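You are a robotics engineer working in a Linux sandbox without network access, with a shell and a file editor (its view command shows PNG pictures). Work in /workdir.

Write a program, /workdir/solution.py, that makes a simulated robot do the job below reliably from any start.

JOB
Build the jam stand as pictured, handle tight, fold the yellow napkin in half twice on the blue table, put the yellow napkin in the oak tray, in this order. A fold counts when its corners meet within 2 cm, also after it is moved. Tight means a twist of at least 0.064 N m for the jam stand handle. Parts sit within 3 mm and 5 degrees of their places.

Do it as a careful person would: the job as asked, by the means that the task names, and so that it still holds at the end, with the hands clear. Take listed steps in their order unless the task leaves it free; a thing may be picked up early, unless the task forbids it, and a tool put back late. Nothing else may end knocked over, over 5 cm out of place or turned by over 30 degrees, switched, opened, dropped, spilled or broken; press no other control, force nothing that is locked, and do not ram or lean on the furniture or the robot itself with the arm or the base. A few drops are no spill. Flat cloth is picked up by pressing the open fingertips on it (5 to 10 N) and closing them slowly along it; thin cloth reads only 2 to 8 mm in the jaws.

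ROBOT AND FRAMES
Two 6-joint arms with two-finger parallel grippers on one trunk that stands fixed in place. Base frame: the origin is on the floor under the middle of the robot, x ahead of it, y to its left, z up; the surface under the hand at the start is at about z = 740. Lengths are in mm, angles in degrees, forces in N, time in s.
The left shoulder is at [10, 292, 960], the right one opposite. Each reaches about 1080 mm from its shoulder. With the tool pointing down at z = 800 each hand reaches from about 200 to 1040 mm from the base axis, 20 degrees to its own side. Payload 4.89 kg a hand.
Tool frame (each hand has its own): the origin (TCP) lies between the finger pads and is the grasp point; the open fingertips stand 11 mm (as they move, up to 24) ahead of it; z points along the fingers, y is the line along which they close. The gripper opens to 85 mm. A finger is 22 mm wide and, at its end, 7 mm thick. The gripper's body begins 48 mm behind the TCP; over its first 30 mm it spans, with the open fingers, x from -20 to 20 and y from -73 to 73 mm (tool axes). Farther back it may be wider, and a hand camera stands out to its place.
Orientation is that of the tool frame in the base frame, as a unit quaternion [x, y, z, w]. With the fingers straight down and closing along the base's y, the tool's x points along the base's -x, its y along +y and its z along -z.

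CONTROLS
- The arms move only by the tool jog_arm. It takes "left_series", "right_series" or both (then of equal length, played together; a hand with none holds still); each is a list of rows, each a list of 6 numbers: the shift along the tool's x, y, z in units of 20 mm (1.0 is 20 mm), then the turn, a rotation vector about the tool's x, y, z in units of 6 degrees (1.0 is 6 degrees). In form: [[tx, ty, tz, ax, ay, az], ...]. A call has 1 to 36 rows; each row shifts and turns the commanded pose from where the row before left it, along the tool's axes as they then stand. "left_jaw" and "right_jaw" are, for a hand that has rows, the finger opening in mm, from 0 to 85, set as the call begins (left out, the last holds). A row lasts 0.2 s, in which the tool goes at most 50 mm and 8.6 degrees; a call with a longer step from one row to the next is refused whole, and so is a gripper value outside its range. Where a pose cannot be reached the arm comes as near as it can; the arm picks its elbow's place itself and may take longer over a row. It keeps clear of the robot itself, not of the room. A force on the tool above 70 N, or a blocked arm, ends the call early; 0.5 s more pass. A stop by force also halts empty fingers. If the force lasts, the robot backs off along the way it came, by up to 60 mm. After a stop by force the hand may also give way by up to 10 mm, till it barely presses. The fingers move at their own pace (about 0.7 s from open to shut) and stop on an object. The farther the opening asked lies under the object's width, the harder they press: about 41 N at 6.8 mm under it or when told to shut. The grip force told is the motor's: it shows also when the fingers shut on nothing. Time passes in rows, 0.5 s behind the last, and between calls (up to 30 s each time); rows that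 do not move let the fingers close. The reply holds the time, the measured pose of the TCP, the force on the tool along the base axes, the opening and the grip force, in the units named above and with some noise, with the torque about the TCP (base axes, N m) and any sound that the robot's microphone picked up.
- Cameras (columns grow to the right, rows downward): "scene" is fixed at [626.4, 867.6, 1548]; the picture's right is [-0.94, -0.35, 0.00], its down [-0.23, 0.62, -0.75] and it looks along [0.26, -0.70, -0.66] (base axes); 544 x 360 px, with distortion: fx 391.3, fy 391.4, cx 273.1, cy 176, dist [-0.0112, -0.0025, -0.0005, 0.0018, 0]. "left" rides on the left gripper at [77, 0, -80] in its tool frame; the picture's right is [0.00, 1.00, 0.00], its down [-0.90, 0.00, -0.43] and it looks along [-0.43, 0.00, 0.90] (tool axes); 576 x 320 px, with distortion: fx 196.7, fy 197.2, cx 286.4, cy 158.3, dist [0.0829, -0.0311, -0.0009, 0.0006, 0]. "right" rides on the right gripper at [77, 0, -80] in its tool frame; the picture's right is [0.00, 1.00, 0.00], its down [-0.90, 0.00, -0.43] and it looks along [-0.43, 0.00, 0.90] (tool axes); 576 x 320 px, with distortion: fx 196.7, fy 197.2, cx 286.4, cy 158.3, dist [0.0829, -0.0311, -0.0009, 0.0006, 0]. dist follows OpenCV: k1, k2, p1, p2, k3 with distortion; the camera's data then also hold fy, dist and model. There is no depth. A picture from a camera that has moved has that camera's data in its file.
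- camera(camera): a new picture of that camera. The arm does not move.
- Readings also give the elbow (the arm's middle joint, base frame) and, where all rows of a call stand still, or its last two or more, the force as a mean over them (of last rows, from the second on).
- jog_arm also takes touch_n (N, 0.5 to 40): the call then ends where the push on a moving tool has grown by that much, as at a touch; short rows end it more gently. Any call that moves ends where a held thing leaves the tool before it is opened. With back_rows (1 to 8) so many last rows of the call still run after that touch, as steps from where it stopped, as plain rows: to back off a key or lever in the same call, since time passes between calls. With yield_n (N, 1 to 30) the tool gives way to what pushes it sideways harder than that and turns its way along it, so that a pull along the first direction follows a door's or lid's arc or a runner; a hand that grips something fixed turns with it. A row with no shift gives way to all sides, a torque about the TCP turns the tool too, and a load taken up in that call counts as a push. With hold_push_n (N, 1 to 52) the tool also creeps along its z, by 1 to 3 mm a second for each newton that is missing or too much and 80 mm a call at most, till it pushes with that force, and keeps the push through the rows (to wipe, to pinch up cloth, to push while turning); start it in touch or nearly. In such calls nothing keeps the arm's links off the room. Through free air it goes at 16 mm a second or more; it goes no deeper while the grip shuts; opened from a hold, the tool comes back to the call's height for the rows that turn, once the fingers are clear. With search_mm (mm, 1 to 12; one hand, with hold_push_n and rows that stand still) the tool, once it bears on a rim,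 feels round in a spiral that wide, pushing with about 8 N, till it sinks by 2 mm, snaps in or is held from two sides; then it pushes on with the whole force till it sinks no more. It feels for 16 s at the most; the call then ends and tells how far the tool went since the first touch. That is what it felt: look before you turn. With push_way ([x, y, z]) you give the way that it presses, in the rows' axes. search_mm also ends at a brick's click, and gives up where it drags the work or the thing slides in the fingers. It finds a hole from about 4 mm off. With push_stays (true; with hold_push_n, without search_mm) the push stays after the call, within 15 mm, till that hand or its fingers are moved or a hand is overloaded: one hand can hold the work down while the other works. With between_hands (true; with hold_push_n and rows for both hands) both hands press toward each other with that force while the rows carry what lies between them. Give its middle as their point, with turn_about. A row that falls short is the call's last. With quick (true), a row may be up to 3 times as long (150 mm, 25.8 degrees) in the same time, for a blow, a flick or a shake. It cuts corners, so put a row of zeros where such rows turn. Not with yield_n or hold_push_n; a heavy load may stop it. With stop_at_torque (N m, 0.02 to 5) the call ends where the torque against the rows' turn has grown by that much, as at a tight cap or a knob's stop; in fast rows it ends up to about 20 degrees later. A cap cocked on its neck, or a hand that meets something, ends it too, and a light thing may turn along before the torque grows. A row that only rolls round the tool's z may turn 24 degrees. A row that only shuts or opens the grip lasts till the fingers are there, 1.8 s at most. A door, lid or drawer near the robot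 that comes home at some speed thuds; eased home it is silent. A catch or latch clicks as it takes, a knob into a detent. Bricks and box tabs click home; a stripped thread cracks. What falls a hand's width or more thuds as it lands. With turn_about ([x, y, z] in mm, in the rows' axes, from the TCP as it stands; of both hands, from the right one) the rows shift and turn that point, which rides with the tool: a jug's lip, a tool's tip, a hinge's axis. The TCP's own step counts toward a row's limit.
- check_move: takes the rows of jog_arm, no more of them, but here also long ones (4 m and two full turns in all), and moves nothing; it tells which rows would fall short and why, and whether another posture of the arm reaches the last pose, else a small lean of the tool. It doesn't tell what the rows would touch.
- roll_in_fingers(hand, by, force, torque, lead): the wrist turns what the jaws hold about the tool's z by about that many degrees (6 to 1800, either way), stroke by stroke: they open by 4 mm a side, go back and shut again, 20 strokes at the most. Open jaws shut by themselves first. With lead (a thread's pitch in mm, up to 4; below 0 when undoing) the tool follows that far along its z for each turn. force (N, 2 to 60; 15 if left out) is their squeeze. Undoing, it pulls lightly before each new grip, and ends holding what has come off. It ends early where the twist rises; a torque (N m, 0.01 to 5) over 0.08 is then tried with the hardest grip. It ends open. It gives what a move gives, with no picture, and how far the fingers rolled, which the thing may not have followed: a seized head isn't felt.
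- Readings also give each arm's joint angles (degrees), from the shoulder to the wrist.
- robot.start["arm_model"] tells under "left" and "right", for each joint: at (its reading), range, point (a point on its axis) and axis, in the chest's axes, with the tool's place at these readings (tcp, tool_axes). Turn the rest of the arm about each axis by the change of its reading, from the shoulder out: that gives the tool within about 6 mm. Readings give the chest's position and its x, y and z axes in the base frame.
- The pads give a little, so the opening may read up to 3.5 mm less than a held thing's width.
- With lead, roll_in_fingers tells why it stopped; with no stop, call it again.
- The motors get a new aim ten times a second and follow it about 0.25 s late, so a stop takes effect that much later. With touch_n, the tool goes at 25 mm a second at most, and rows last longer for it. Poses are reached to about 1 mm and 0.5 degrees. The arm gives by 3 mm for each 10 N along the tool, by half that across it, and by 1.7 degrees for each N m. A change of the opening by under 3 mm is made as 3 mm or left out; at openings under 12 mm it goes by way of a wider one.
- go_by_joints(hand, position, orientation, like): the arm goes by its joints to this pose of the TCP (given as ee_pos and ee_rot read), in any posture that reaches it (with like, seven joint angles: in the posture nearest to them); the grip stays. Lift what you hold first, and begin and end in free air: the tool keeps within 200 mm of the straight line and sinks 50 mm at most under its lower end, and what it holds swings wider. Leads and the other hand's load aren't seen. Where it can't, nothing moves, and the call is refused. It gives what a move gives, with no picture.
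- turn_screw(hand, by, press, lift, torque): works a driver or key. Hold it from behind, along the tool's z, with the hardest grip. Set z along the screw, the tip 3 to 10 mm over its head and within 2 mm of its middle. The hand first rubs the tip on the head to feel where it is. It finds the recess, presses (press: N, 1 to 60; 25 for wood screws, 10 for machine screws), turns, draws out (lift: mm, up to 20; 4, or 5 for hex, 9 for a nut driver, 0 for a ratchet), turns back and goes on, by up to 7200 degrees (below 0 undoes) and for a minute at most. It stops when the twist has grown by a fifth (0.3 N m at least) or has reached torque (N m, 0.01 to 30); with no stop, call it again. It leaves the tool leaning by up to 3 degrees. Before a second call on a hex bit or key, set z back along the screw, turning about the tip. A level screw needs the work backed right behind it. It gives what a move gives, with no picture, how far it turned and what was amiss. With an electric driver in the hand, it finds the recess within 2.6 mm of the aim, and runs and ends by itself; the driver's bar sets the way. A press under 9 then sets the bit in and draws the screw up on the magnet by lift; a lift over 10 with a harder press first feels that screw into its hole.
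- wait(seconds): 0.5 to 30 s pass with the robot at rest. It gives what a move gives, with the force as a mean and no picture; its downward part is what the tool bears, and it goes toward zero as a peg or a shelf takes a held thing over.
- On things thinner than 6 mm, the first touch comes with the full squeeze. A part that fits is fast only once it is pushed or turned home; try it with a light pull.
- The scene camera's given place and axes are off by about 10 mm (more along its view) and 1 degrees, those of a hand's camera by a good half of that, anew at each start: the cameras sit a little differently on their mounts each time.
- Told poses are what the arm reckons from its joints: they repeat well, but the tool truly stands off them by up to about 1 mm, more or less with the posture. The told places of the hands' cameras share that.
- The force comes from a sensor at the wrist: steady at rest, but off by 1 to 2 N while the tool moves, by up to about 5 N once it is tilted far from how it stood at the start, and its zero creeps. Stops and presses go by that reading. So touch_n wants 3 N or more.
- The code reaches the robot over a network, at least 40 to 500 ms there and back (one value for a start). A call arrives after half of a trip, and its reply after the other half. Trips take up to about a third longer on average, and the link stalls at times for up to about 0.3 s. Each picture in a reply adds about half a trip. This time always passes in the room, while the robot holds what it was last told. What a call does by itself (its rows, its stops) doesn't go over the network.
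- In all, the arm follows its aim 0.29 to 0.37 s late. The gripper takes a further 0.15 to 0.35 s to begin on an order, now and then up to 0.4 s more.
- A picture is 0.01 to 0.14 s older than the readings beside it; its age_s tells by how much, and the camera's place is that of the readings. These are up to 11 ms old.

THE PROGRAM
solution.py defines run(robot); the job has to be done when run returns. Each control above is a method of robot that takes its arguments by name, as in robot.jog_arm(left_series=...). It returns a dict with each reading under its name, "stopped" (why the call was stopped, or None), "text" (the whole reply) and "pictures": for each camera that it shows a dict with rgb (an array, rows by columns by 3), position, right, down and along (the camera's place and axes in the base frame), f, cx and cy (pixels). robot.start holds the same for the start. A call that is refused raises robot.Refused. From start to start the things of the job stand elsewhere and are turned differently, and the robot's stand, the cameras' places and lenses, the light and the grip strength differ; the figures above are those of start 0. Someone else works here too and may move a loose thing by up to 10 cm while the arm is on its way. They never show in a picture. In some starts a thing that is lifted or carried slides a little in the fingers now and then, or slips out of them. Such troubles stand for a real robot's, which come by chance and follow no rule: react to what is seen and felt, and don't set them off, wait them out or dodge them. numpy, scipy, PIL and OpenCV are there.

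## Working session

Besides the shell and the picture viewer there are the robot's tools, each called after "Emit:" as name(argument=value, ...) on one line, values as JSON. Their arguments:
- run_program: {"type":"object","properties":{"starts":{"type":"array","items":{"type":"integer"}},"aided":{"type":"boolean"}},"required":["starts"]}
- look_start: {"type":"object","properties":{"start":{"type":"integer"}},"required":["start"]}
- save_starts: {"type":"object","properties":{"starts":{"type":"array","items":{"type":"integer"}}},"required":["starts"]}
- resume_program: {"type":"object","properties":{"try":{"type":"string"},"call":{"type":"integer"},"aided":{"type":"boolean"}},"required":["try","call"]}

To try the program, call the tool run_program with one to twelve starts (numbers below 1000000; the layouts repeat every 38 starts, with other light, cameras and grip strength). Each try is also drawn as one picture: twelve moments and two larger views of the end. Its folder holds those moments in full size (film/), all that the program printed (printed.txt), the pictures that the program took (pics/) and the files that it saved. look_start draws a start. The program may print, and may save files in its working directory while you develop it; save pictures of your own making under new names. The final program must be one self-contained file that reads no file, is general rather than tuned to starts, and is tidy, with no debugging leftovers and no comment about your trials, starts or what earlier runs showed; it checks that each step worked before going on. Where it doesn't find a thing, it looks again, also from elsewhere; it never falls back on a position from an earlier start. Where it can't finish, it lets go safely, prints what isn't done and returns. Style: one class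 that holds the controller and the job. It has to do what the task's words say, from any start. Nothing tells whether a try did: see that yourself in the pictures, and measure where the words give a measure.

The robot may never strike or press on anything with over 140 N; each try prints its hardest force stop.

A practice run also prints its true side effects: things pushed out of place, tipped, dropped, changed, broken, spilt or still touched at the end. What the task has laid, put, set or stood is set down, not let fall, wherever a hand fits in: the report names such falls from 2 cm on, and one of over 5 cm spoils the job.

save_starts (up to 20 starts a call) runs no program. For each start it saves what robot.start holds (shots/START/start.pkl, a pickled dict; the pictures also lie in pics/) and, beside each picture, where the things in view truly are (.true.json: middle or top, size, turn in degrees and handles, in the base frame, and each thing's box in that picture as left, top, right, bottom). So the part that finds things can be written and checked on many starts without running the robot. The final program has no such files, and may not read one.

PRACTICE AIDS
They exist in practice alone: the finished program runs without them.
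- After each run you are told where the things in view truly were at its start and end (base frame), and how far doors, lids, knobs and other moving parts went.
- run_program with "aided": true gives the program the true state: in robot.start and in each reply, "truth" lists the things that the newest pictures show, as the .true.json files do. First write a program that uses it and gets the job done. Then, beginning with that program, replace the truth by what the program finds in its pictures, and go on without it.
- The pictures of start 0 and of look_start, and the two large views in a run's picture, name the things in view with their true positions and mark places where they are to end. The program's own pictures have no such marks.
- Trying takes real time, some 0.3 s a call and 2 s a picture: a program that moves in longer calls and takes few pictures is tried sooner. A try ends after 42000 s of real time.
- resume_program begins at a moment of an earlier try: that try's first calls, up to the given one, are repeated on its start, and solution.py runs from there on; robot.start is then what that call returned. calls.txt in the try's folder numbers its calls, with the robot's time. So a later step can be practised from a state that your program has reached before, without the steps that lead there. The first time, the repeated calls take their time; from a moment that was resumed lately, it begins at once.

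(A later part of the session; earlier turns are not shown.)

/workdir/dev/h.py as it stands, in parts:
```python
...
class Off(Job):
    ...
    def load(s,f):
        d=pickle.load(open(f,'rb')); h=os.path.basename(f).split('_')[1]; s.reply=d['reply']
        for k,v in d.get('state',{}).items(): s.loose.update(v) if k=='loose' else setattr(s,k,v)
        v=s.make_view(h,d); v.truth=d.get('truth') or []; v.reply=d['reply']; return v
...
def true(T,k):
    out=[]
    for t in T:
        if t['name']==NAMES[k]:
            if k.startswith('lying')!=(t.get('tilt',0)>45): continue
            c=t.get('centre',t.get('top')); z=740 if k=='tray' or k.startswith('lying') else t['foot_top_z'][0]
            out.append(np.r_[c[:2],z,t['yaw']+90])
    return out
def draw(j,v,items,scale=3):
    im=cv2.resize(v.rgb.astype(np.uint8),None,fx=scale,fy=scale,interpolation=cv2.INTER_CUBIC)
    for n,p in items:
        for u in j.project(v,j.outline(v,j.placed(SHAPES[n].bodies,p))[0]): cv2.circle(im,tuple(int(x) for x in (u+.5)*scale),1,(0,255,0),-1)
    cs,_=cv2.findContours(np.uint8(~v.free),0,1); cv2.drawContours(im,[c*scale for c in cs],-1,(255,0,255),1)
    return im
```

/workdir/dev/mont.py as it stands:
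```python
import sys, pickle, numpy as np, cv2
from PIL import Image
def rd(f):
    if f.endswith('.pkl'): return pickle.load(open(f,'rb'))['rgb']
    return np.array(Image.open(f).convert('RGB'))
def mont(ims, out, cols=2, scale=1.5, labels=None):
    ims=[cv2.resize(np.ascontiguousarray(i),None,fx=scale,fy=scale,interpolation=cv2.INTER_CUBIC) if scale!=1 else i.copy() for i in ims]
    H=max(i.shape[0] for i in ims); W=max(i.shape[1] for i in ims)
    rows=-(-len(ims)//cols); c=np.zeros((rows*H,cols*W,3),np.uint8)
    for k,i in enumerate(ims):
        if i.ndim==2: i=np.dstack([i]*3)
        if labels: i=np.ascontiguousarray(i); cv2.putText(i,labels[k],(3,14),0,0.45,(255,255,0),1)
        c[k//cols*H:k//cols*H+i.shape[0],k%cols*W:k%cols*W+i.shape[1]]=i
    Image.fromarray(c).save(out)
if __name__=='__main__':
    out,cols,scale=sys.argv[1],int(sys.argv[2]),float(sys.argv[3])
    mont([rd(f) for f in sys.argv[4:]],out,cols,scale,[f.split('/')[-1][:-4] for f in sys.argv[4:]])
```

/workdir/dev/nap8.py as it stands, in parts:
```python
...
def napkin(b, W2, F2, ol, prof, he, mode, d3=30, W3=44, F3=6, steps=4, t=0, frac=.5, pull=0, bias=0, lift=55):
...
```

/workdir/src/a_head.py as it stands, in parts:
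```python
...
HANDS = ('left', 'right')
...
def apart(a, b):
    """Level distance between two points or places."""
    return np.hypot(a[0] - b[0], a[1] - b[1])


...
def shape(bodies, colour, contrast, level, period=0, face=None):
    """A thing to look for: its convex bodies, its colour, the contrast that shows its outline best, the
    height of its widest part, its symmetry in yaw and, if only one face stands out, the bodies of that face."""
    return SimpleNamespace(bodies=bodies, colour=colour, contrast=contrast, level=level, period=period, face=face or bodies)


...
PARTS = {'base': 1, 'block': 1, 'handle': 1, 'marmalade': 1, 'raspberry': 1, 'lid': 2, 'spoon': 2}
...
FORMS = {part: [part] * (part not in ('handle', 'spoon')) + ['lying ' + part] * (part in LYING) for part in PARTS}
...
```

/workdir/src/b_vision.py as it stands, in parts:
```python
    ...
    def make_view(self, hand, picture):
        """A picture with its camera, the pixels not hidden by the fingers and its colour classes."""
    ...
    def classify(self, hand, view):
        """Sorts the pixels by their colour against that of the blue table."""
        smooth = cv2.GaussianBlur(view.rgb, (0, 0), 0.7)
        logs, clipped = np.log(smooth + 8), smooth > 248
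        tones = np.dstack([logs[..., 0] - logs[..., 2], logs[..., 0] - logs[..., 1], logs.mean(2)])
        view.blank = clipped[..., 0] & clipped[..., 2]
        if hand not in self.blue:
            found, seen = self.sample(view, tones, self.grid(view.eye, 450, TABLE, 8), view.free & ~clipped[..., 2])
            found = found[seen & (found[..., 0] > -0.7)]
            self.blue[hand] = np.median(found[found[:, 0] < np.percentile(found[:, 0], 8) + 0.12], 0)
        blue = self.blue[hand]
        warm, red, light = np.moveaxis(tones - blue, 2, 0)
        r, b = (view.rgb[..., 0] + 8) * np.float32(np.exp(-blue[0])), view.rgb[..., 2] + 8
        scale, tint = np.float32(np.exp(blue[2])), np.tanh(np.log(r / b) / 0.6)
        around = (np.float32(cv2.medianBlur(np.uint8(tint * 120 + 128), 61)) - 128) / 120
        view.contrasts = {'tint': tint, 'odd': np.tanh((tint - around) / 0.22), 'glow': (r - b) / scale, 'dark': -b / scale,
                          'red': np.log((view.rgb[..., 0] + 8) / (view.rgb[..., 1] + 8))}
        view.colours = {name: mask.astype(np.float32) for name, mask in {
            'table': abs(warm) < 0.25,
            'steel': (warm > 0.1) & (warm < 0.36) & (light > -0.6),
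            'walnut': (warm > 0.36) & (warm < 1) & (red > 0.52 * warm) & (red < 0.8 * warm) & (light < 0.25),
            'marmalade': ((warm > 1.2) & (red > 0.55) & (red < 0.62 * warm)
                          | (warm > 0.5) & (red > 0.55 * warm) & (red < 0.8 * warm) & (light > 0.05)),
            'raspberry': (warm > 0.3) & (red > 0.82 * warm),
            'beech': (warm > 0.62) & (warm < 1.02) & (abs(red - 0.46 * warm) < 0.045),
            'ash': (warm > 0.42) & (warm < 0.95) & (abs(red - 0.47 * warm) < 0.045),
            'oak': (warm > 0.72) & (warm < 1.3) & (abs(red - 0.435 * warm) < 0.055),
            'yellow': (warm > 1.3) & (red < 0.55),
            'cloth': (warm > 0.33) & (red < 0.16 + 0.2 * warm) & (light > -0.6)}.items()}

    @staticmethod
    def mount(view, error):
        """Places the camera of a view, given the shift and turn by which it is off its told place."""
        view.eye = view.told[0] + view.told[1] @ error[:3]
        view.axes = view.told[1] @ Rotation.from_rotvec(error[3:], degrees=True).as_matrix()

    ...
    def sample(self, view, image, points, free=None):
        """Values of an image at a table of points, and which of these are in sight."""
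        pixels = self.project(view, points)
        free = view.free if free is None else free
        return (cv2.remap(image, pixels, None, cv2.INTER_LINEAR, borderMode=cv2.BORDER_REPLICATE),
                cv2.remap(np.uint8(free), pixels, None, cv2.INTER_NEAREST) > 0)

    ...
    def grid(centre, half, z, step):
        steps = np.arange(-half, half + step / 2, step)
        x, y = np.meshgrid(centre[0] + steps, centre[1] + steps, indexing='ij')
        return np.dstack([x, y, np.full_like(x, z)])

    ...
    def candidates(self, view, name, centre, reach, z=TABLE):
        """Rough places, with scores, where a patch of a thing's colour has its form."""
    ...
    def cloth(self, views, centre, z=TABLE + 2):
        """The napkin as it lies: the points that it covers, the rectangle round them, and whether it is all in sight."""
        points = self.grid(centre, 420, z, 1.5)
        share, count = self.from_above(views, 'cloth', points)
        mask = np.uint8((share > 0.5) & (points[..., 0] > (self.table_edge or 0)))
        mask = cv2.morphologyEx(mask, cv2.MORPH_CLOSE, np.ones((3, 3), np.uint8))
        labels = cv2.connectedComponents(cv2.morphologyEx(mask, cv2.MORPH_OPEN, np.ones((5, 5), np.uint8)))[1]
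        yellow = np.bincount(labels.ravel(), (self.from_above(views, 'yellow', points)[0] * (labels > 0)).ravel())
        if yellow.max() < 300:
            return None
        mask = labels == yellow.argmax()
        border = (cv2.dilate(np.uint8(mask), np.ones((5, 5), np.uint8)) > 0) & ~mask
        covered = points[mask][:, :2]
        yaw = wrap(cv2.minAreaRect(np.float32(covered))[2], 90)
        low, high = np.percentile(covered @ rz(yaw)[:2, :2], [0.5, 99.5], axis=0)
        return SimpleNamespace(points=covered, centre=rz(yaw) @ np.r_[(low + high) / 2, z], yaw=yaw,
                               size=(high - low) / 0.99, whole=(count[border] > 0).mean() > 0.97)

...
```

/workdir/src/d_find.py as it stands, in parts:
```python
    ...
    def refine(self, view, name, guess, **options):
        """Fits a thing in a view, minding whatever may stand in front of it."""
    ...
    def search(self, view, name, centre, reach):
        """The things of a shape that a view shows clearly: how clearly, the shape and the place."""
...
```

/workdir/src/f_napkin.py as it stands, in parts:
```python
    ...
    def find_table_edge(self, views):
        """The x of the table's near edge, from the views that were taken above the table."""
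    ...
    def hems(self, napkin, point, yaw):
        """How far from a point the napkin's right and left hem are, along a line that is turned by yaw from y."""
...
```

View /workdir/view/a.png

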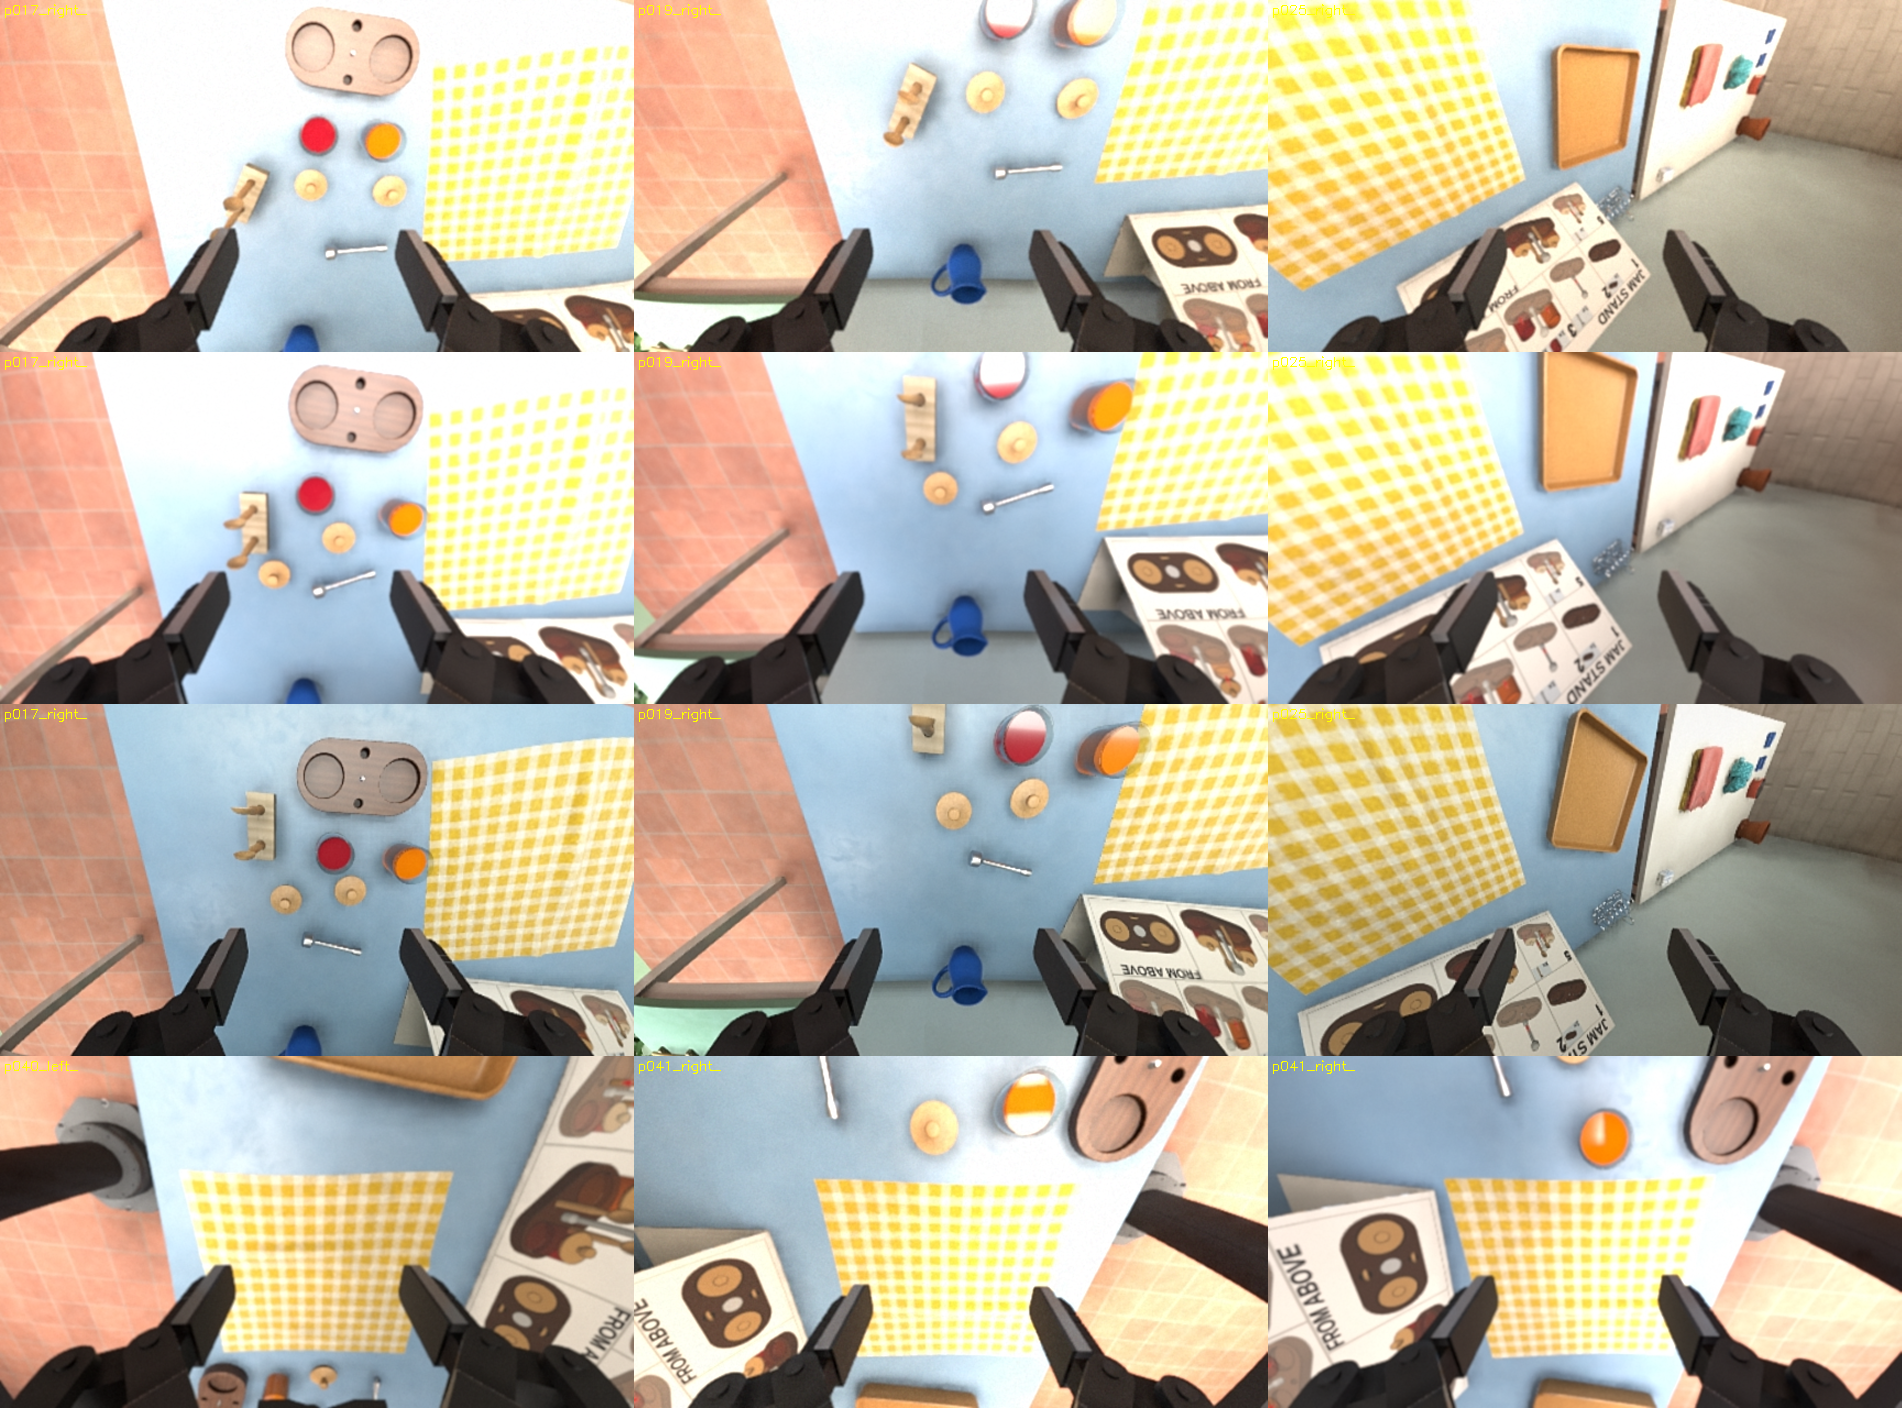

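```bash
cd /workdir/dev; cat > v17.py <<'E'
from h import *
M=pickle.load(open('mounts.pkl','rb'))
for s in sys.argv[1:] or (18,111,37,1):
    d=f'../runs/025_start{s}'; j=Off(); e,b=M[f'025_start{s}','right']; j.mounting['right']=e; j.blue['right']=b
    print('==',s,b)
    for f,c in zip(('p017','p019','p021','p023'),((745, -340), (900, -400), (720, -500), (900, -200))):
        p=pickle.load(open(glob.glob(f'{d}/{f}*')[0],'rb')); j.reply=p['reply']; v=j.make_view('right',p)
        out=[]
        for part in PARTS:
            for form in FORMS[part]:
                T=true(p['truth'],form) 
                cands=j.candidates(v,form,np.array([c[0]+60,c[1]]),290)
                for t in T:
                    if form=='lying spoon': continue
                    near=[(g,sc) for g,sc in cands if apart(g,t)<20]
                    g,sc=near[0] if near else (t,0)
                    pl,si,ma=j.refine(v,form,g)
                    out.append(f'{form[-5:]} {sc:.2f}/{si:.1f}/{ma:.2f}/{apart(pl,t):.1f}')
                for g,sc in cands:
                    if all(apart(g,t)>=20 for t in T):
                        pl,si,ma=j.refine(v,form,g)
                        if si>.5 and ma>.6 and sc*ma>.4: out.append(f'!!{form} {pl.round()} {sc:.2f}/{ma:.2f}')
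        print(f,' | '.join(out))
E
python v17.py
```

```text
== 18 [-0.16 -0.1   5.36]
p017 base 0.80/1.0/0.97/2.6 | block 0.75/0.6/0.93/17.5 | andle 0.76/0.9/0.90/3.6 | alade 0.00/1.0/1.00/2.8 | berry 0.84/1.0/1.00/1.7 | lid 0.00/1.0/1.00/2.2 | lid 0.00/1.0/1.00/2.4
p019 base 0.00/0.0/0.00/0.0 | block 0.68/0.7/0.82/12.2 | andle 0.76/1.0/0.78/2.4 | alade 0.00/0.7/1.00/2.6 | berry 0.00/0.6/0.74/2.6 | lid 0.00/1.0/1.00/1.6 | lid 0.00/1.0/1.00/1.7
p021 base 0.00/0.0/0.00/0.0 | block 0.79/0.7/1.00/2.9 | andle 0.79/1.0/0.79/3.9 | alade 0.89/0.7/1.00/3.0 | berry 0.88/0.5/0.86/1.5 | lid 0.00/1.0/1.00/2.5 | lid 0.44/1.0/1.00/3.1 | !!lying spoon [ 883. -508.  740.  -75.] 0.68/0.77 | !!lying spoon [ 940. -528.  740.  -66.] 0.66/0.75
p023 base 0.91/1.0/1.00/2.4 | block 0.70/0.3/1.00/1.0 | andle 0.80/1.0/0.91/2.7 | alade 0.84/1.0/1.00/2.2 | berry 0.89/1.0/0.84/1.0 | lid 0.45/1.0/1.00/2.0 | lid 0.00/0.0/0.00/0.0 | !!lying spoon [ 905. -495.  740.  -51.] 0.57/0.75
== 111 [-0.24 -0.13  5.36]
p017 base 0.92/1.0/0.99/0.2 | block 0.71/0.7/0.98/0.3 | andle 0.81/1.0/0.88/1.6 | alade 0.00/1.0/0.98/1.2 | berry 0.85/1.0/1.00/0.7 | lid 0.42/1.0/1.00/1.0 | lid 0.69/1.0/1.00/1.1 | !!lying spoon [ 923. -473.  740.  -37.] 0.65/0.62
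p019 base 0.00/0.0/0.00/0.0 | block 0.80/0.7/1.00/0.9 | andle 0.78/1.0/0.86/2.7 | alade 0.00/1.0/1.00/0.7 | berry 0.00/0.7/0.93/1.4 | lid 0.00/1.0/1.00/1.0 | lid 0.79/1.0/1.00/1.5
p021 base 0.00/0.0/0.00/0.0 | block 0.73/0.8/0.99/0.9 | andle 0.71/1.0/0.77/1.4 | alade 0.64/1.0/1.00/0.6 | berry 0.59/0.7/1.00/0.7 | lid 0.74/1.0/1.00/1.2 | lid 0.80/1.0/0.96/1.7
p023 base 0.90/1.0/1.00/0.7 | block 0.82/0.4/1.00/0.8 | andle 0.74/0.9/0.85/1.3 | alade 0.82/1.0/0.93/1.5 | berry 0.90/1.0/0.84/1.0 | lid 0.79/1.0/1.00/1.3 | lid 0.00/0.0/0.00/0.0
== 37 [-0.27 -0.17  5.19]
p017 base 0.91/1.0/0.93/1.2 | block 0.81/0.8/1.00/2.1 | andle 0.71/1.0/0.69/4.0 | alade 0.87/1.0/0.80/0.7 | berry 0.88/1.0/1.00/0.9 | lid 0.80/1.0/1.00/1.9 | lid 0.79/1.0/1.00/1.3
p019 base 0.00/0.0/0.00/0.0 | block 0.60/0.4/1.00/1.2 | andle 0.68/1.0/0.68/6.7 | alade 0.71/1.0/1.00/1.8 | berry 0.62/0.9/1.00/1.3 | lid 0.81/1.0/1.00/1.6 | lid 0.80/1.0/1.00/1.0
p021 base 0.00/0.0/0.00/0.0 | block 0.00/0.3/1.00/0.9 | andle 0.82/1.0/0.76/1.3 | alade 0.65/1.0/1.00/1.1 | berry 0.94/0.9/1.00/1.0 | lid 0.82/1.0/1.00/1.4 | lid 0.82/1.0/1.00/0.6
p023 base 0.92/1.0/1.00/1.0 | block 0.79/0.7/0.98/1.6 | andle 0.63/0.6/0.95/0.8 | alade 0.87/1.0/0.83/0.9 | berry 0.89/1.0/0.81/1.4 | lid 0.80/0.9/1.00/1.7 | lid 0.32/0.6/0.00/19.2 | !!lying spoon [ 828. -486.  740.  -61.] 0.64/0.71
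== 1 [-0.33 -0.18  5.16]
p017 base 0.91/1.0/0.99/0.9 | block 0.82/0.6/1.00/1.0 | andle 0.79/1.0/0.82/0.6 | alade 0.86/1.0/0.93/0.1 | berry 0.87/1.0/1.00/0.8 | lid 0.87/0.6/1.00/1.1 | lid 0.79/1.0/1.00/0.3
p019 base 0.00/0.0/0.00/0.0 | block 0.78/0.8/1.00/0.4 | andle 0.82/1.0/0.90/0.3 | alade 0.75/1.0/0.93/1.8 | berry 0.35/0.8/1.00/1.3 | lid 0.81/1.0/1.00/1.4 | lid 0.79/1.0/1.00/0.5
p021 base 0.00/0.0/0.00/0.0 | block 0.73/0.7/1.00/0.5 | andle 0.73/1.0/0.85/3.1 | alade 0.80/1.0/1.00/0.7 | berry 0.93/0.8/1.00/1.5 | lid 0.80/1.0/1.00/1.0 | lid 0.83/1.0/1.00/0.3
p023 base 0.91/1.0/1.00/0.5 | block 0.79/0.4/1.00/0.4 | andle 0.68/0.6/0.97/3.9 | alade 0.86/1.0/0.95/1.0 | berry 0.88/1.0/0.86/1.8 | lid 0.79/1.0/1.00/0.9 | lid 0.00/0.0/0.00/0.0
```

```bash
cd /workdir; python - <<'E'
import re
p='src/b_vision.py'; s=open(p).read()
old=s[s.index("        view.colours = {name: mask.astype"):s.index("    @staticmethod\n    def mount(")]
new='''        lost = clipped[..., 0] * np.maximum((warm - red) / 0.54 - warm, 0)
        plain, restored = self.colours(warm, red, light), self.colours(warm + lost, red + lost, light)
        view.colours = {name: np.float32(plain[name] | restored[name]) for name in plain}

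    @staticmethod
    def colours(warm, red, light):
        """Masks of the materials, from the logs of red over blue, of red over green and of the brightness."""
        return {
'''+old[old.index("            'table'"):].replace("}.items()}","}")
s=s.replace(old,new)
s=s.replace('''"""Sorts the pixels by their colour against that of the blue table."""''','''"""Sorts the pixels by their colour against that of the blue table, allowing for red lost by overexposure."""''')
open(p,'w').write(s)
E
sed -n 24,62p src/b_vision.py; cd dev; python v17.py 18 111
cat > v18.py <<'E'
from h import *
from mont import mont
M=pickle.load(open('mounts.pkl','rb'))
s=18; ims=[]
d=f'../runs/025_start{s}'; j=Off(); e,b=M[f'025_start{s}','right']; j.mounting['right']=e; j.blue['right']=b
for f,c in zip(('p017','p019'),((745, -340), (900, -400))):
    p=pickle.load(open(glob.glob(f'{d}/{f}*')[0],'rb')); j.reply=p['reply']; v=j.make_view('right',p)
    t=true(p['truth'],'block')[0]; print(t,j.candidates(v,'block',np.array([c[0]+60,c[1]]),290), j.search(v,'block',(c[0]+60,c[1]),290), j.refine(v,'block',t))
    r=j.search(v,'block',(c[0]+60,c[1]),290)[0][2]
    ims+=[draw(j,v,[('block',r)],4)[100:1000,700:1400], cv2.resize(np.uint8(v.colours['ash']*255),None,fx=4,fy=4)[100:1000,700:1400]]
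mont(ims,'../view/a.png',4,0.7)
E
python v18.py
```

```text
    def classify(self, hand, view):
        """Sorts the pixels by their colour against that of the blue table, allowing for red lost by overexposure."""
        smooth = cv2.GaussianBlur(view.rgb, (0, 0), 0.7)
        logs, clipped = np.log(smooth + 8), smooth > 248
        tones = np.dstack([logs[..., 0] - logs[..., 2], logs[..., 0] - logs[..., 1], logs.mean(2)])
        view.blank = clipped[..., 0] & clipped[..., 2]
        if hand not in self.blue:
            found, seen = self.sample(view, tones, self.grid(view.eye, 450, TABLE, 8), view.free & ~clipped[..., 2])
            found = found[seen & (found[..., 0] > -0.7)]
            self.blue[hand] = np.median(found[found[:, 0] < np.percentile(found[:, 0], 8) + 0.12], 0)
        blue = self.blue[hand]
        warm, red, light = np.moveaxis(tones - blue, 2, 0)
        r, b = (view.rgb[..., 0] + 8) * np.float32(np.exp(-blue[0])), view.rgb[..., 2] + 8
        scale, tint = np.float32(np.exp(blue[2])), np.tanh(np.log(r / b) / 0.6)
        around = (np.float32(cv2.medianBlur(np.uint8(tint * 120 + 128), 61)) - 128) / 120
        view.contrasts = {'tint': tint, 'odd': np.tanh((tint - around) / 0.22), 'glow': (r - b) / scale, 'dark': -b / scale,
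                          'red': np.log((view.rgb[..., 0] + 8) / (view.rgb[..., 1] + 8))}
        lost = clipped[..., 0] * np.maximum((warm - red) / 0.54 - warm, 0)
        plain, restored = self.colours(warm, red, light), self.colours(warm + lost, red + lost, light)
        view.colours = {name: np.float32(plain[name] | restored[name]) for name in plain}

    @staticmethod
    def colours(warm, red, light):
        """Masks of the materials, from the logs of red over blue, of red over green and of the brightness."""
        return {
            'table': abs(warm) < 0.25,
            'steel': (warm > 0.1) & (warm < 0.36) & (light > -0.6),
            'walnut': (warm > 0.36) & (warm < 1) & (red > 0.52 * warm) & (red < 0.8 * warm) & (light < 0.25),
            'marmalade': ((warm > 1.2) & (red > 0.55) & (red < 0.62 * warm)
                          | (warm > 0.5) & (red > 0.55 * warm) & (red < 0.8 * warm) & (light > 0.05)),
            'raspberry': (warm > 0.3) & (red > 0.82 * warm),
            'beech': (warm > 0.62) & (warm < 1.02) & (abs(red - 0.46 * warm) < 0.045),
            'ash': (warm > 0.42) & (warm < 0.95) & (abs(red - 0.47 * warm) < 0.045),
            'oak': (warm > 0.72) & (warm < 1.3) & (abs(red - 0.435 * warm) < 0.055),
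            'yellow': (warm > 1.3) & (red < 0.55),
            'cloth': (warm > 0.33) & (red < 0.16 + 0.2 * warm) & (light > -0.6)}

    @staticmethod
== 18 [-0.16 -0.1   5.36]
p017 base 0.80/1.0/0.97/2.6 | block 0.83/0.6/0.96/1.8 | andle 0.76/0.9/0.90/3.6 | alade 0.84/1.0/1.00/2.8 | berry 0.84/1.0/1.00/1.7 | lid 0.66/1.0/1.00/2.2 | lid 0.66/1.0/1.00/2.4
p019 base 0.00/0.0/0.00/0.0 | block 0.73/0.7/0.97/2.3 | andle 0.76/1.0/0.78/2.4 | alade 0.00/0.7/1.00/2.6 | berry 0.00/0.6/0.74/2.6 | lid 0.65/1.0/1.00/1.6 | lid 0.61/1.0/1.00/1.7
p021 base 0.00/0.0/0.00/0.0 | block 0.82/0.7/1.00/2.9 | andle 0.79/1.0/0.79/3.9 | alade 0.94/0.7/1.00/3.0 | berry 0.88/0.5/0.86/1.5 | lid 0.76/1.0/1.00/2.5 | lid 0.79/1.0/1.00/3.1 | !!lying spoon [ 883. -508.  740.  -75.] 0.68/0.77 | !!lying spoon [ 940. -528.  740.  -66.] 0.66/0.75
p023 base 0.91/1.0/1.00/2.4 | block 0.75/0.3/1.00/1.0 | andle 0.80/1.0/0.91/2.7 | alade 0.84/1.0/1.00/2.2 | berry 0.89/1.0/0.84/1.0 | lid 0.76/1.0/1.00/2.0 | lid 0.38/0.5/1.00/2.0 | !!lying spoon [ 905. -495.  740.  -51.] 0.57/0.75
== 111 [-0.24 -0.13  5.36]
p017 base 0.92/1.0/0.99/0.2 | block 0.77/0.7/0.98/0.2 | andle 0.81/1.0/0.88/1.6 | alade 0.82/1.0/0.98/1.2 | berry 0.85/1.0/1.00/0.7 | lid 0.76/1.0/1.00/1.0 | lid 0.79/1.0/1.00/1.1 | !!lying spoon [ 923. -473.  740.  -37.] 0.65/0.62
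p019 base 0.00/0.0/0.00/0.0 | block 0.84/0.7/1.00/0.9 | andle 0.78/1.0/0.86/2.7 | alade 0.73/1.0/1.00/0.7 | berry 0.00/0.7/0.93/1.4 | lid 0.77/1.0/1.00/1.0 | lid 0.79/1.0/1.00/1.5
p021 base 0.00/0.0/0.00/0.0 | block 0.77/0.8/0.99/0.9 | andle 0.71/1.0/0.77/1.4 | alade 0.64/1.0/1.00/0.6 | berry 0.59/0.7/1.00/0.7 | lid 0.80/1.0/1.00/1.2 | lid 0.80/1.0/0.96/1.7
p023 base 0.90/1.0/1.00/0.7 | block 0.82/0.4/1.00/0.8 | andle 0.74/0.9/0.85/1.3 | alade 0.82/1.0/0.93/1.5 | berry 0.90/1.0/0.84/1.0 | lid 0.79/1.0/1.00/1.3 | lid 0.00/0.0/0.00/0.0
[ 890. -458.  740.  -25.] [(array([ 885.45, -453.55,  740.  ,  150.  ]), np.float32(0.83261925)), (array([ 899.45, -203.55,  740.  ,   24.  ]), np.float32(0.4881773)), (array([ 631.45, -629.55,  740.  ,  120.  ]), np.float32(0.40802193)), (array([ 847.45, -335.55,  740.  ,  156.  ]), np.float32(0.3858548))] [(np.float64(0.7964184128719828), 'block', array([ 890.5 , -456.29,  740.  ,  -24.82]))] (array([ 890.63, -456.36,  740.  ,  -24.85]), np.float64(0.6081081081081081), np.float64(0.9555555555555556))
[ 890. -458.  740.  -25.] [(array([ 890.45, -455.55,  740.  ,  156.  ]), np.float32(0.7312068)), (array([ 876.45, -215.55,  740.  ,  156.  ]), np.float32(0.3856224)), (array([ 852.45, -339.55,  740.  ,  156.  ]), np.float32(0.3849423)), (array([ 942.45, -485.55,  740.  ,  150.  ]), np.float32(0.33443493))] [(np.float64(0.7087081047204825), 'block', array([ 890.53, -455.79,  740.  ,  -24.73]))] (array([ 890.48, -455.64,  740.  ,  -24.62]), np.float64(0.6896551724137931), np.float64(0.95))
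```

View /workdir/view/a.png

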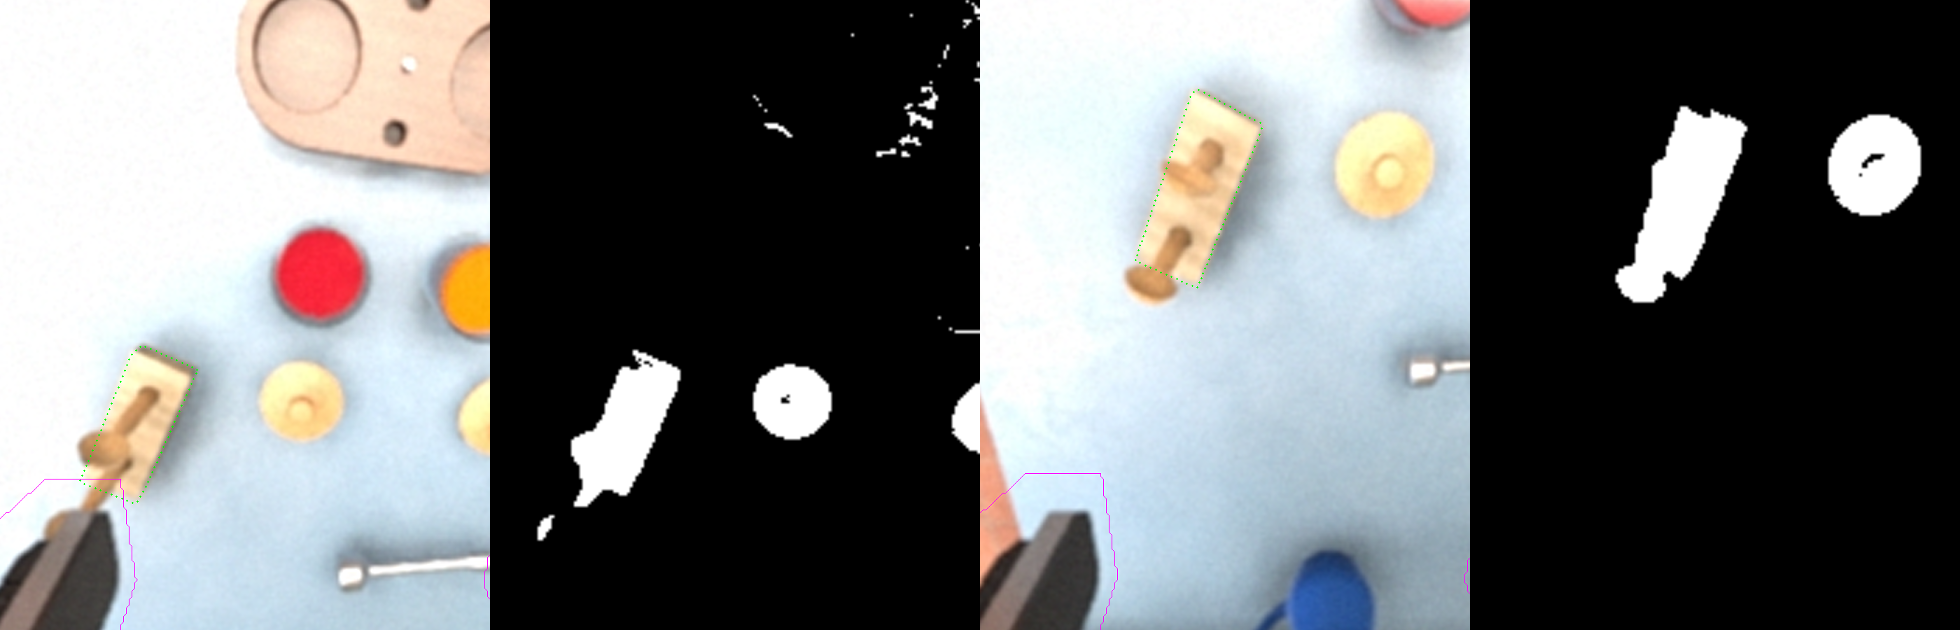

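```bash
cd /workdir; python - <<'E'
p='src/b_vision.py'; s=open(p).read()
s=s.replace('''        mask = cv2.morphologyEx(mask, cv2.MORPH_CLOSE, np.ones((3, 3), np.uint8))
''','''        narrow, wide = (cv2.morphologyEx(mask, cv2.MORPH_CLOSE, np.ones((size, size), np.uint8)) for size in (3, 17))
        mask = narrow | wide & (cv2.dilate(np.uint8(count == 0), np.ones((5, 5), np.uint8)))
''')
open(p,'w').write(s)
E
cd dev; cat > v19.py <<'E'
from h import *
from mont import mont
M=pickle.load(open('mounts.pkl','rb')); ims=[]
mid=np.array([835.25,24.25,742]); 
for s in (18,111,37,1):
    d=f'../runs/025_start{s}'; j=Off(); vs=[]
    for h in HANDS: j.mounting[h],j.blue[h]=M[f'025_start{s}',h]
    j.table_edge=602
    for f,h in (('p040','left'),('p041','right')):
        p=pickle.load(open(glob.glob(f'{d}/{f}*')[0],'rb')); j.reply=p['reply']; vs.append(j.make_view(h,p))
    n=j.cloth(vs,mid); print(s,n.centre,n.yaw,n.size,[j.hems(j.cloth([v],mid),mid,7) for v in vs])
    p=pickle.load(open(glob.glob(f'{d}/p002*')[0],'rb')); j.reply=p['reply']; v2=j.make_view('right',p)
    for v in (vs[1],v2):
        n=j.cloth([v],mid); im=j.sample(v,v.rgb,j.grid(mid,250,742,1.5))[0].astype(np.uint8)
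        m=np.zeros(im.shape[:2],np.uint8); ij=np.round((n.points-mid[:2]+250)/1.5).astype(int); ij=ij[((ij>=0)&(ij<len(m))).all(1)]; m[ij[:,0],ij[:,1]]=1
        im=np.ascontiguousarray(im); cv2.drawContours(im,cv2.findContours(m,1,1)[0],-1,(255,0,0),1); ims.append(im); print('   ',n.centre,n.yaw,n.size,n.whole)
mont(ims,'../view/a.png',4,1.4)
E
python v19.py
```

```text
18 [837.78  23.79 742.  ] 7.275004863739014 [350.12 344.94] [(np.float64(-170.80552978024997), np.float64(171.1109429553693)), (np.float64(-172.11911790961761), np.float64(164.30941374209226))]
    [841.13  22.76 742.  ] 6.761238098144531 [342.39 342.36] False
    [836.24  23.81 742.  ] 6.659207344055176 [352.04 343.61] False
111 [837.92  24.81 742.  ] 7.2531938552856445 [351.58 347.66] [(np.float64(-170.79488826286166), np.float64(172.64931552053906)), (np.float64(-172.60777415147544), np.float64(169.6301356965515))]
    [837.4   22.46 742.  ] 7.825745582580566 [344.22 346.48] False
    [837.21  23.31 742.  ] 6.876830577850342 [352.59 345.53] False
37 [836.7   22.62 742.  ] 6.761239051818848 [354.14 347.35] [(np.float64(-170.94044101285104), np.float64(171.72307088524332)), (np.float64(-175.096381325171), np.float64(166.085066933036))]
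    [836.2   20.01 742.  ] 6.761239051818848 [350.75 344.55] False
    [834.32  21.76 742.  ] 6.770547389984131 [355.78 345.98] False
1 [835.24  25.33 742.  ] 6.876830577850342 [354.66 347.83] [(np.float64(-169.6684183800212), np.float64(173.58646401708398)), (np.float64(-173.5918819254968), np.float64(169.30822825821858))]
    [835.44  21.98 742.  ] 6.911226749420166 [350.7  346.09] False
    [835.05  22.53 742.  ] 6.6942291259765625 [356.3  345.79] False
```

View /workdir/view/a.png

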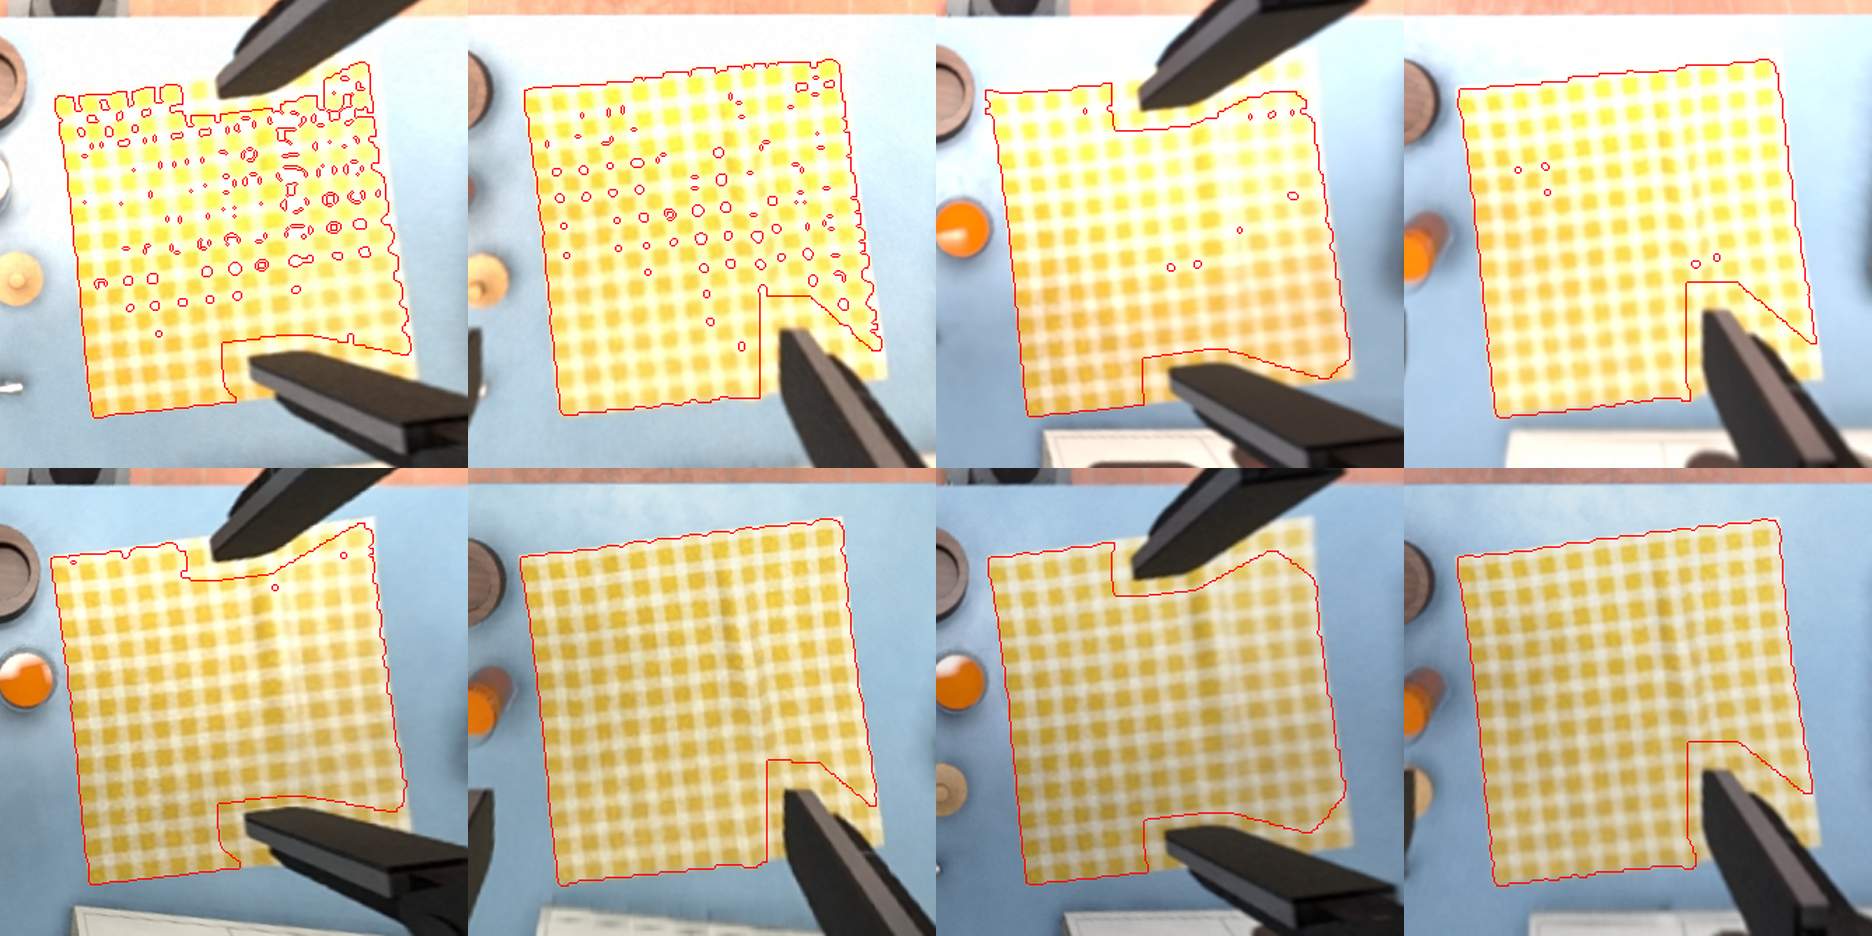

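```bash
cd /workdir/dev; python - <<'E'
import pickle,numpy as np,glob
M=pickle.load(open('mounts.pkl','rb'))
for h in ('left','right'): print(h,sorted(round(float(v[1][2]),2) for k,v in M.items() if k[1]==h))
out=[]
for d in sorted(glob.glob('../shots/*')):
    s=pickle.load(open(d+'/start.pkl','rb'))
    out.append((d[9:],)+tuple((round(float(s['pictures'][h]['rgb'].mean())),round(float((s['pictures'][h]['rgb'][...,2]>248).mean()),2)) for h in ('left','right')))
print(sorted(out,key=lambda o:-o[1][1])[:8]); print(sorted(out,key=lambda o:-o[2][1])[:8]); print(len(out))
E
```

```text
left [4.89, 4.92, 4.92, 4.92, 4.95, 4.96, 4.96, 4.99, 5.0, 5.0, 5.06, 5.06, 5.07, 5.07, 5.08, 5.1, 5.13, 5.16, 5.17, 5.2, 5.22, 5.23, 5.26]
right [4.8, 4.83, 4.94, 4.95, 4.95, 4.96, 4.97, 4.98, 4.98, 4.99, 5.0, 5.02, 5.03, 5.06, 5.06, 5.09, 5.09, 5.11, 5.14, 5.15, 5.16, 5.17, 5.19, 5.19, 5.22, 5.36, 5.36]
[('1', (159, 0.09), (134, 0.0)), ('111', (163, 0.08), (172, 0.07)), ('13', (159, 0.04), (148, 0.03)), ('18', (160, 0.02), (192, 0.13)), ('24', (141, 0.02), (143, 0.02)), ('0', (127, 0.0), (131, 0.0)), ('10', (125, 0.0), (112, 0.0)), ('100', (132, 0.0), (140, 0.0))]
[('18', (160, 0.02), (192, 0.13)), ('111', (163, 0.08), (172, 0.07)), ('37', (143, 0.0), (159, 0.05)), ('13', (159, 0.04), (148, 0.03)), ('56', (126, 0.0), (137, 0.03)), ('24', (141, 0.02), (143, 0.02)), ('0', (127, 0.0), (131, 0.0)), ('1', (159, 0.09), (134, 0.0))]
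60
```

```bash
cd /workdir/dev; cat > v20.py <<'E'
from h import *
M=pickle.load(open('mounts.pkl','rb'))
for d in sorted(glob.glob('../runs/025_*')+glob.glob('../runs/023_*')):
  for gain in (1,1.3,1.6):
    h='left'
    fs=sorted(glob.glob(f'{d}/p*_{h}_calibrate*.pkl') or glob.glob(f'{d}/p*_{h}_.pkl'))[:6]
    if len(fs)<6: continue
    j=Off(); vs=[]; j.mounting[h]=M[d[8:],h][0]
    for f in fs:
        p=pickle.load(open(f,'rb')); j.reply=p['reply']; p['rgb']=np.clip(p['rgb']*float(gain),0,255); vs.append(j.make_view(h,p))
    j.napkin=j.cloth(vs,(830,0))
    try: e=j.find_table_edge(vs)
    except Exception as x: e=-1
    print(d[8:] if gain==1 else '',round(e,1),j.napkin and (j.napkin.centre[:2].round(1),j.napkin.size.round()),end=' | ' if gain<1.6 else '\n')
E
python v20.py | sed 's/array//g'
```

```text
023_start12 602.0 (([835.2,  23.7]), ([356., 346.])) |  602.5 (([836.2,  23.7]), ([354., 346.])) |  602.5 (([838.4,  23.9]), ([350., 345.]))
023_start13 602.5 (([836.4,  23.7]), ([356., 347.])) |  605.0 (([837. ,  23.8]), ([355., 347.])) |  598.5 (([841. ,  24.1]), ([346., 346.]))
023_start14 601.0 (([834.6,  22.9]), ([356., 346.])) |  601.0 (([834.6,  22.8]), ([357., 346.])) |  601.1 (([835.2,  22.7]), ([355., 345.]))
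023_start15 600.5 (([834.9,  23.5]), ([358., 347.])) |  600.5 (([835. ,  23.5]), ([357., 347.])) |  601.2 (([835.1,  23.4]), ([358., 347.]))
023_start16 602.8 (([836.7,  24.4]), ([357., 347.])) |  603.0 (([836.8,  24.4]), ([358., 347.])) |  603.0 (([837.3,  24.4]), ([357., 347.]))
023_start17 600.5 (([834.4,  24.8]), ([357., 347.])) |  600.5 (([834.4,  24.8]), ([357., 347.])) |  601.0 (([834.4,  24.9]), ([357., 347.]))
023_start19 600.5 (([833.8,  24.8]), ([356., 346.])) |  601.2 (([834.3,  24.9]), ([356., 346.])) |  597.0 (([837.5,  24.7]), ([350., 346.]))
023_start20 603.0 (([836.2,  24.8]), ([356., 345.])) |  603.0 (([836.4,  24.9]), ([356., 346.])) |  -1 (([839. ,  24.9]), ([351., 345.]))
023_start21 600.5 (([835.2,  24.2]), ([357., 347.])) |  600.5 (([835.2,  24.2]), ([358., 348.])) |  601.5 (([835.1,  24.1]), ([358., 348.]))
023_start22 601.5 (([836.2,  25.3]), ([358., 347.])) |  601.5 (([836.2,  25.3]), ([358., 347.])) |  601.5 (([836.2,  25.2]), ([357., 347.]))
023_start23 601.0 (([834.8,  24.1]), ([357., 346.])) |  601.0 (([835.3,  24. ]), ([356., 346.])) |  601.0 (([836.1,  23.9]), ([355., 344.]))
025_start1 601.5 (([834.7,  25.8]), ([356., 346.])) |  602.0 (([834.8,  25.9]), ([356., 346.])) |  -1 None
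025_start111 603.0 (([836.3,  25.2]), ([357., 346.])) |  606.4 (([838.8,  25.6]), ([350., 346.])) |  -1 None
025_start18 601.0 (([834.8,  24. ]), ([355., 345.])) |  601.5 (([837.6,  24.1]), ([349., 344.])) |  -1 None
025_start37 602.5 (([836.7,  25. ]), ([356., 346.])) |  603.6 (([836.6,  25.1]), ([356., 346.])) |  579.0 (([841.5,  25. ]), ([347., 345.]))
```

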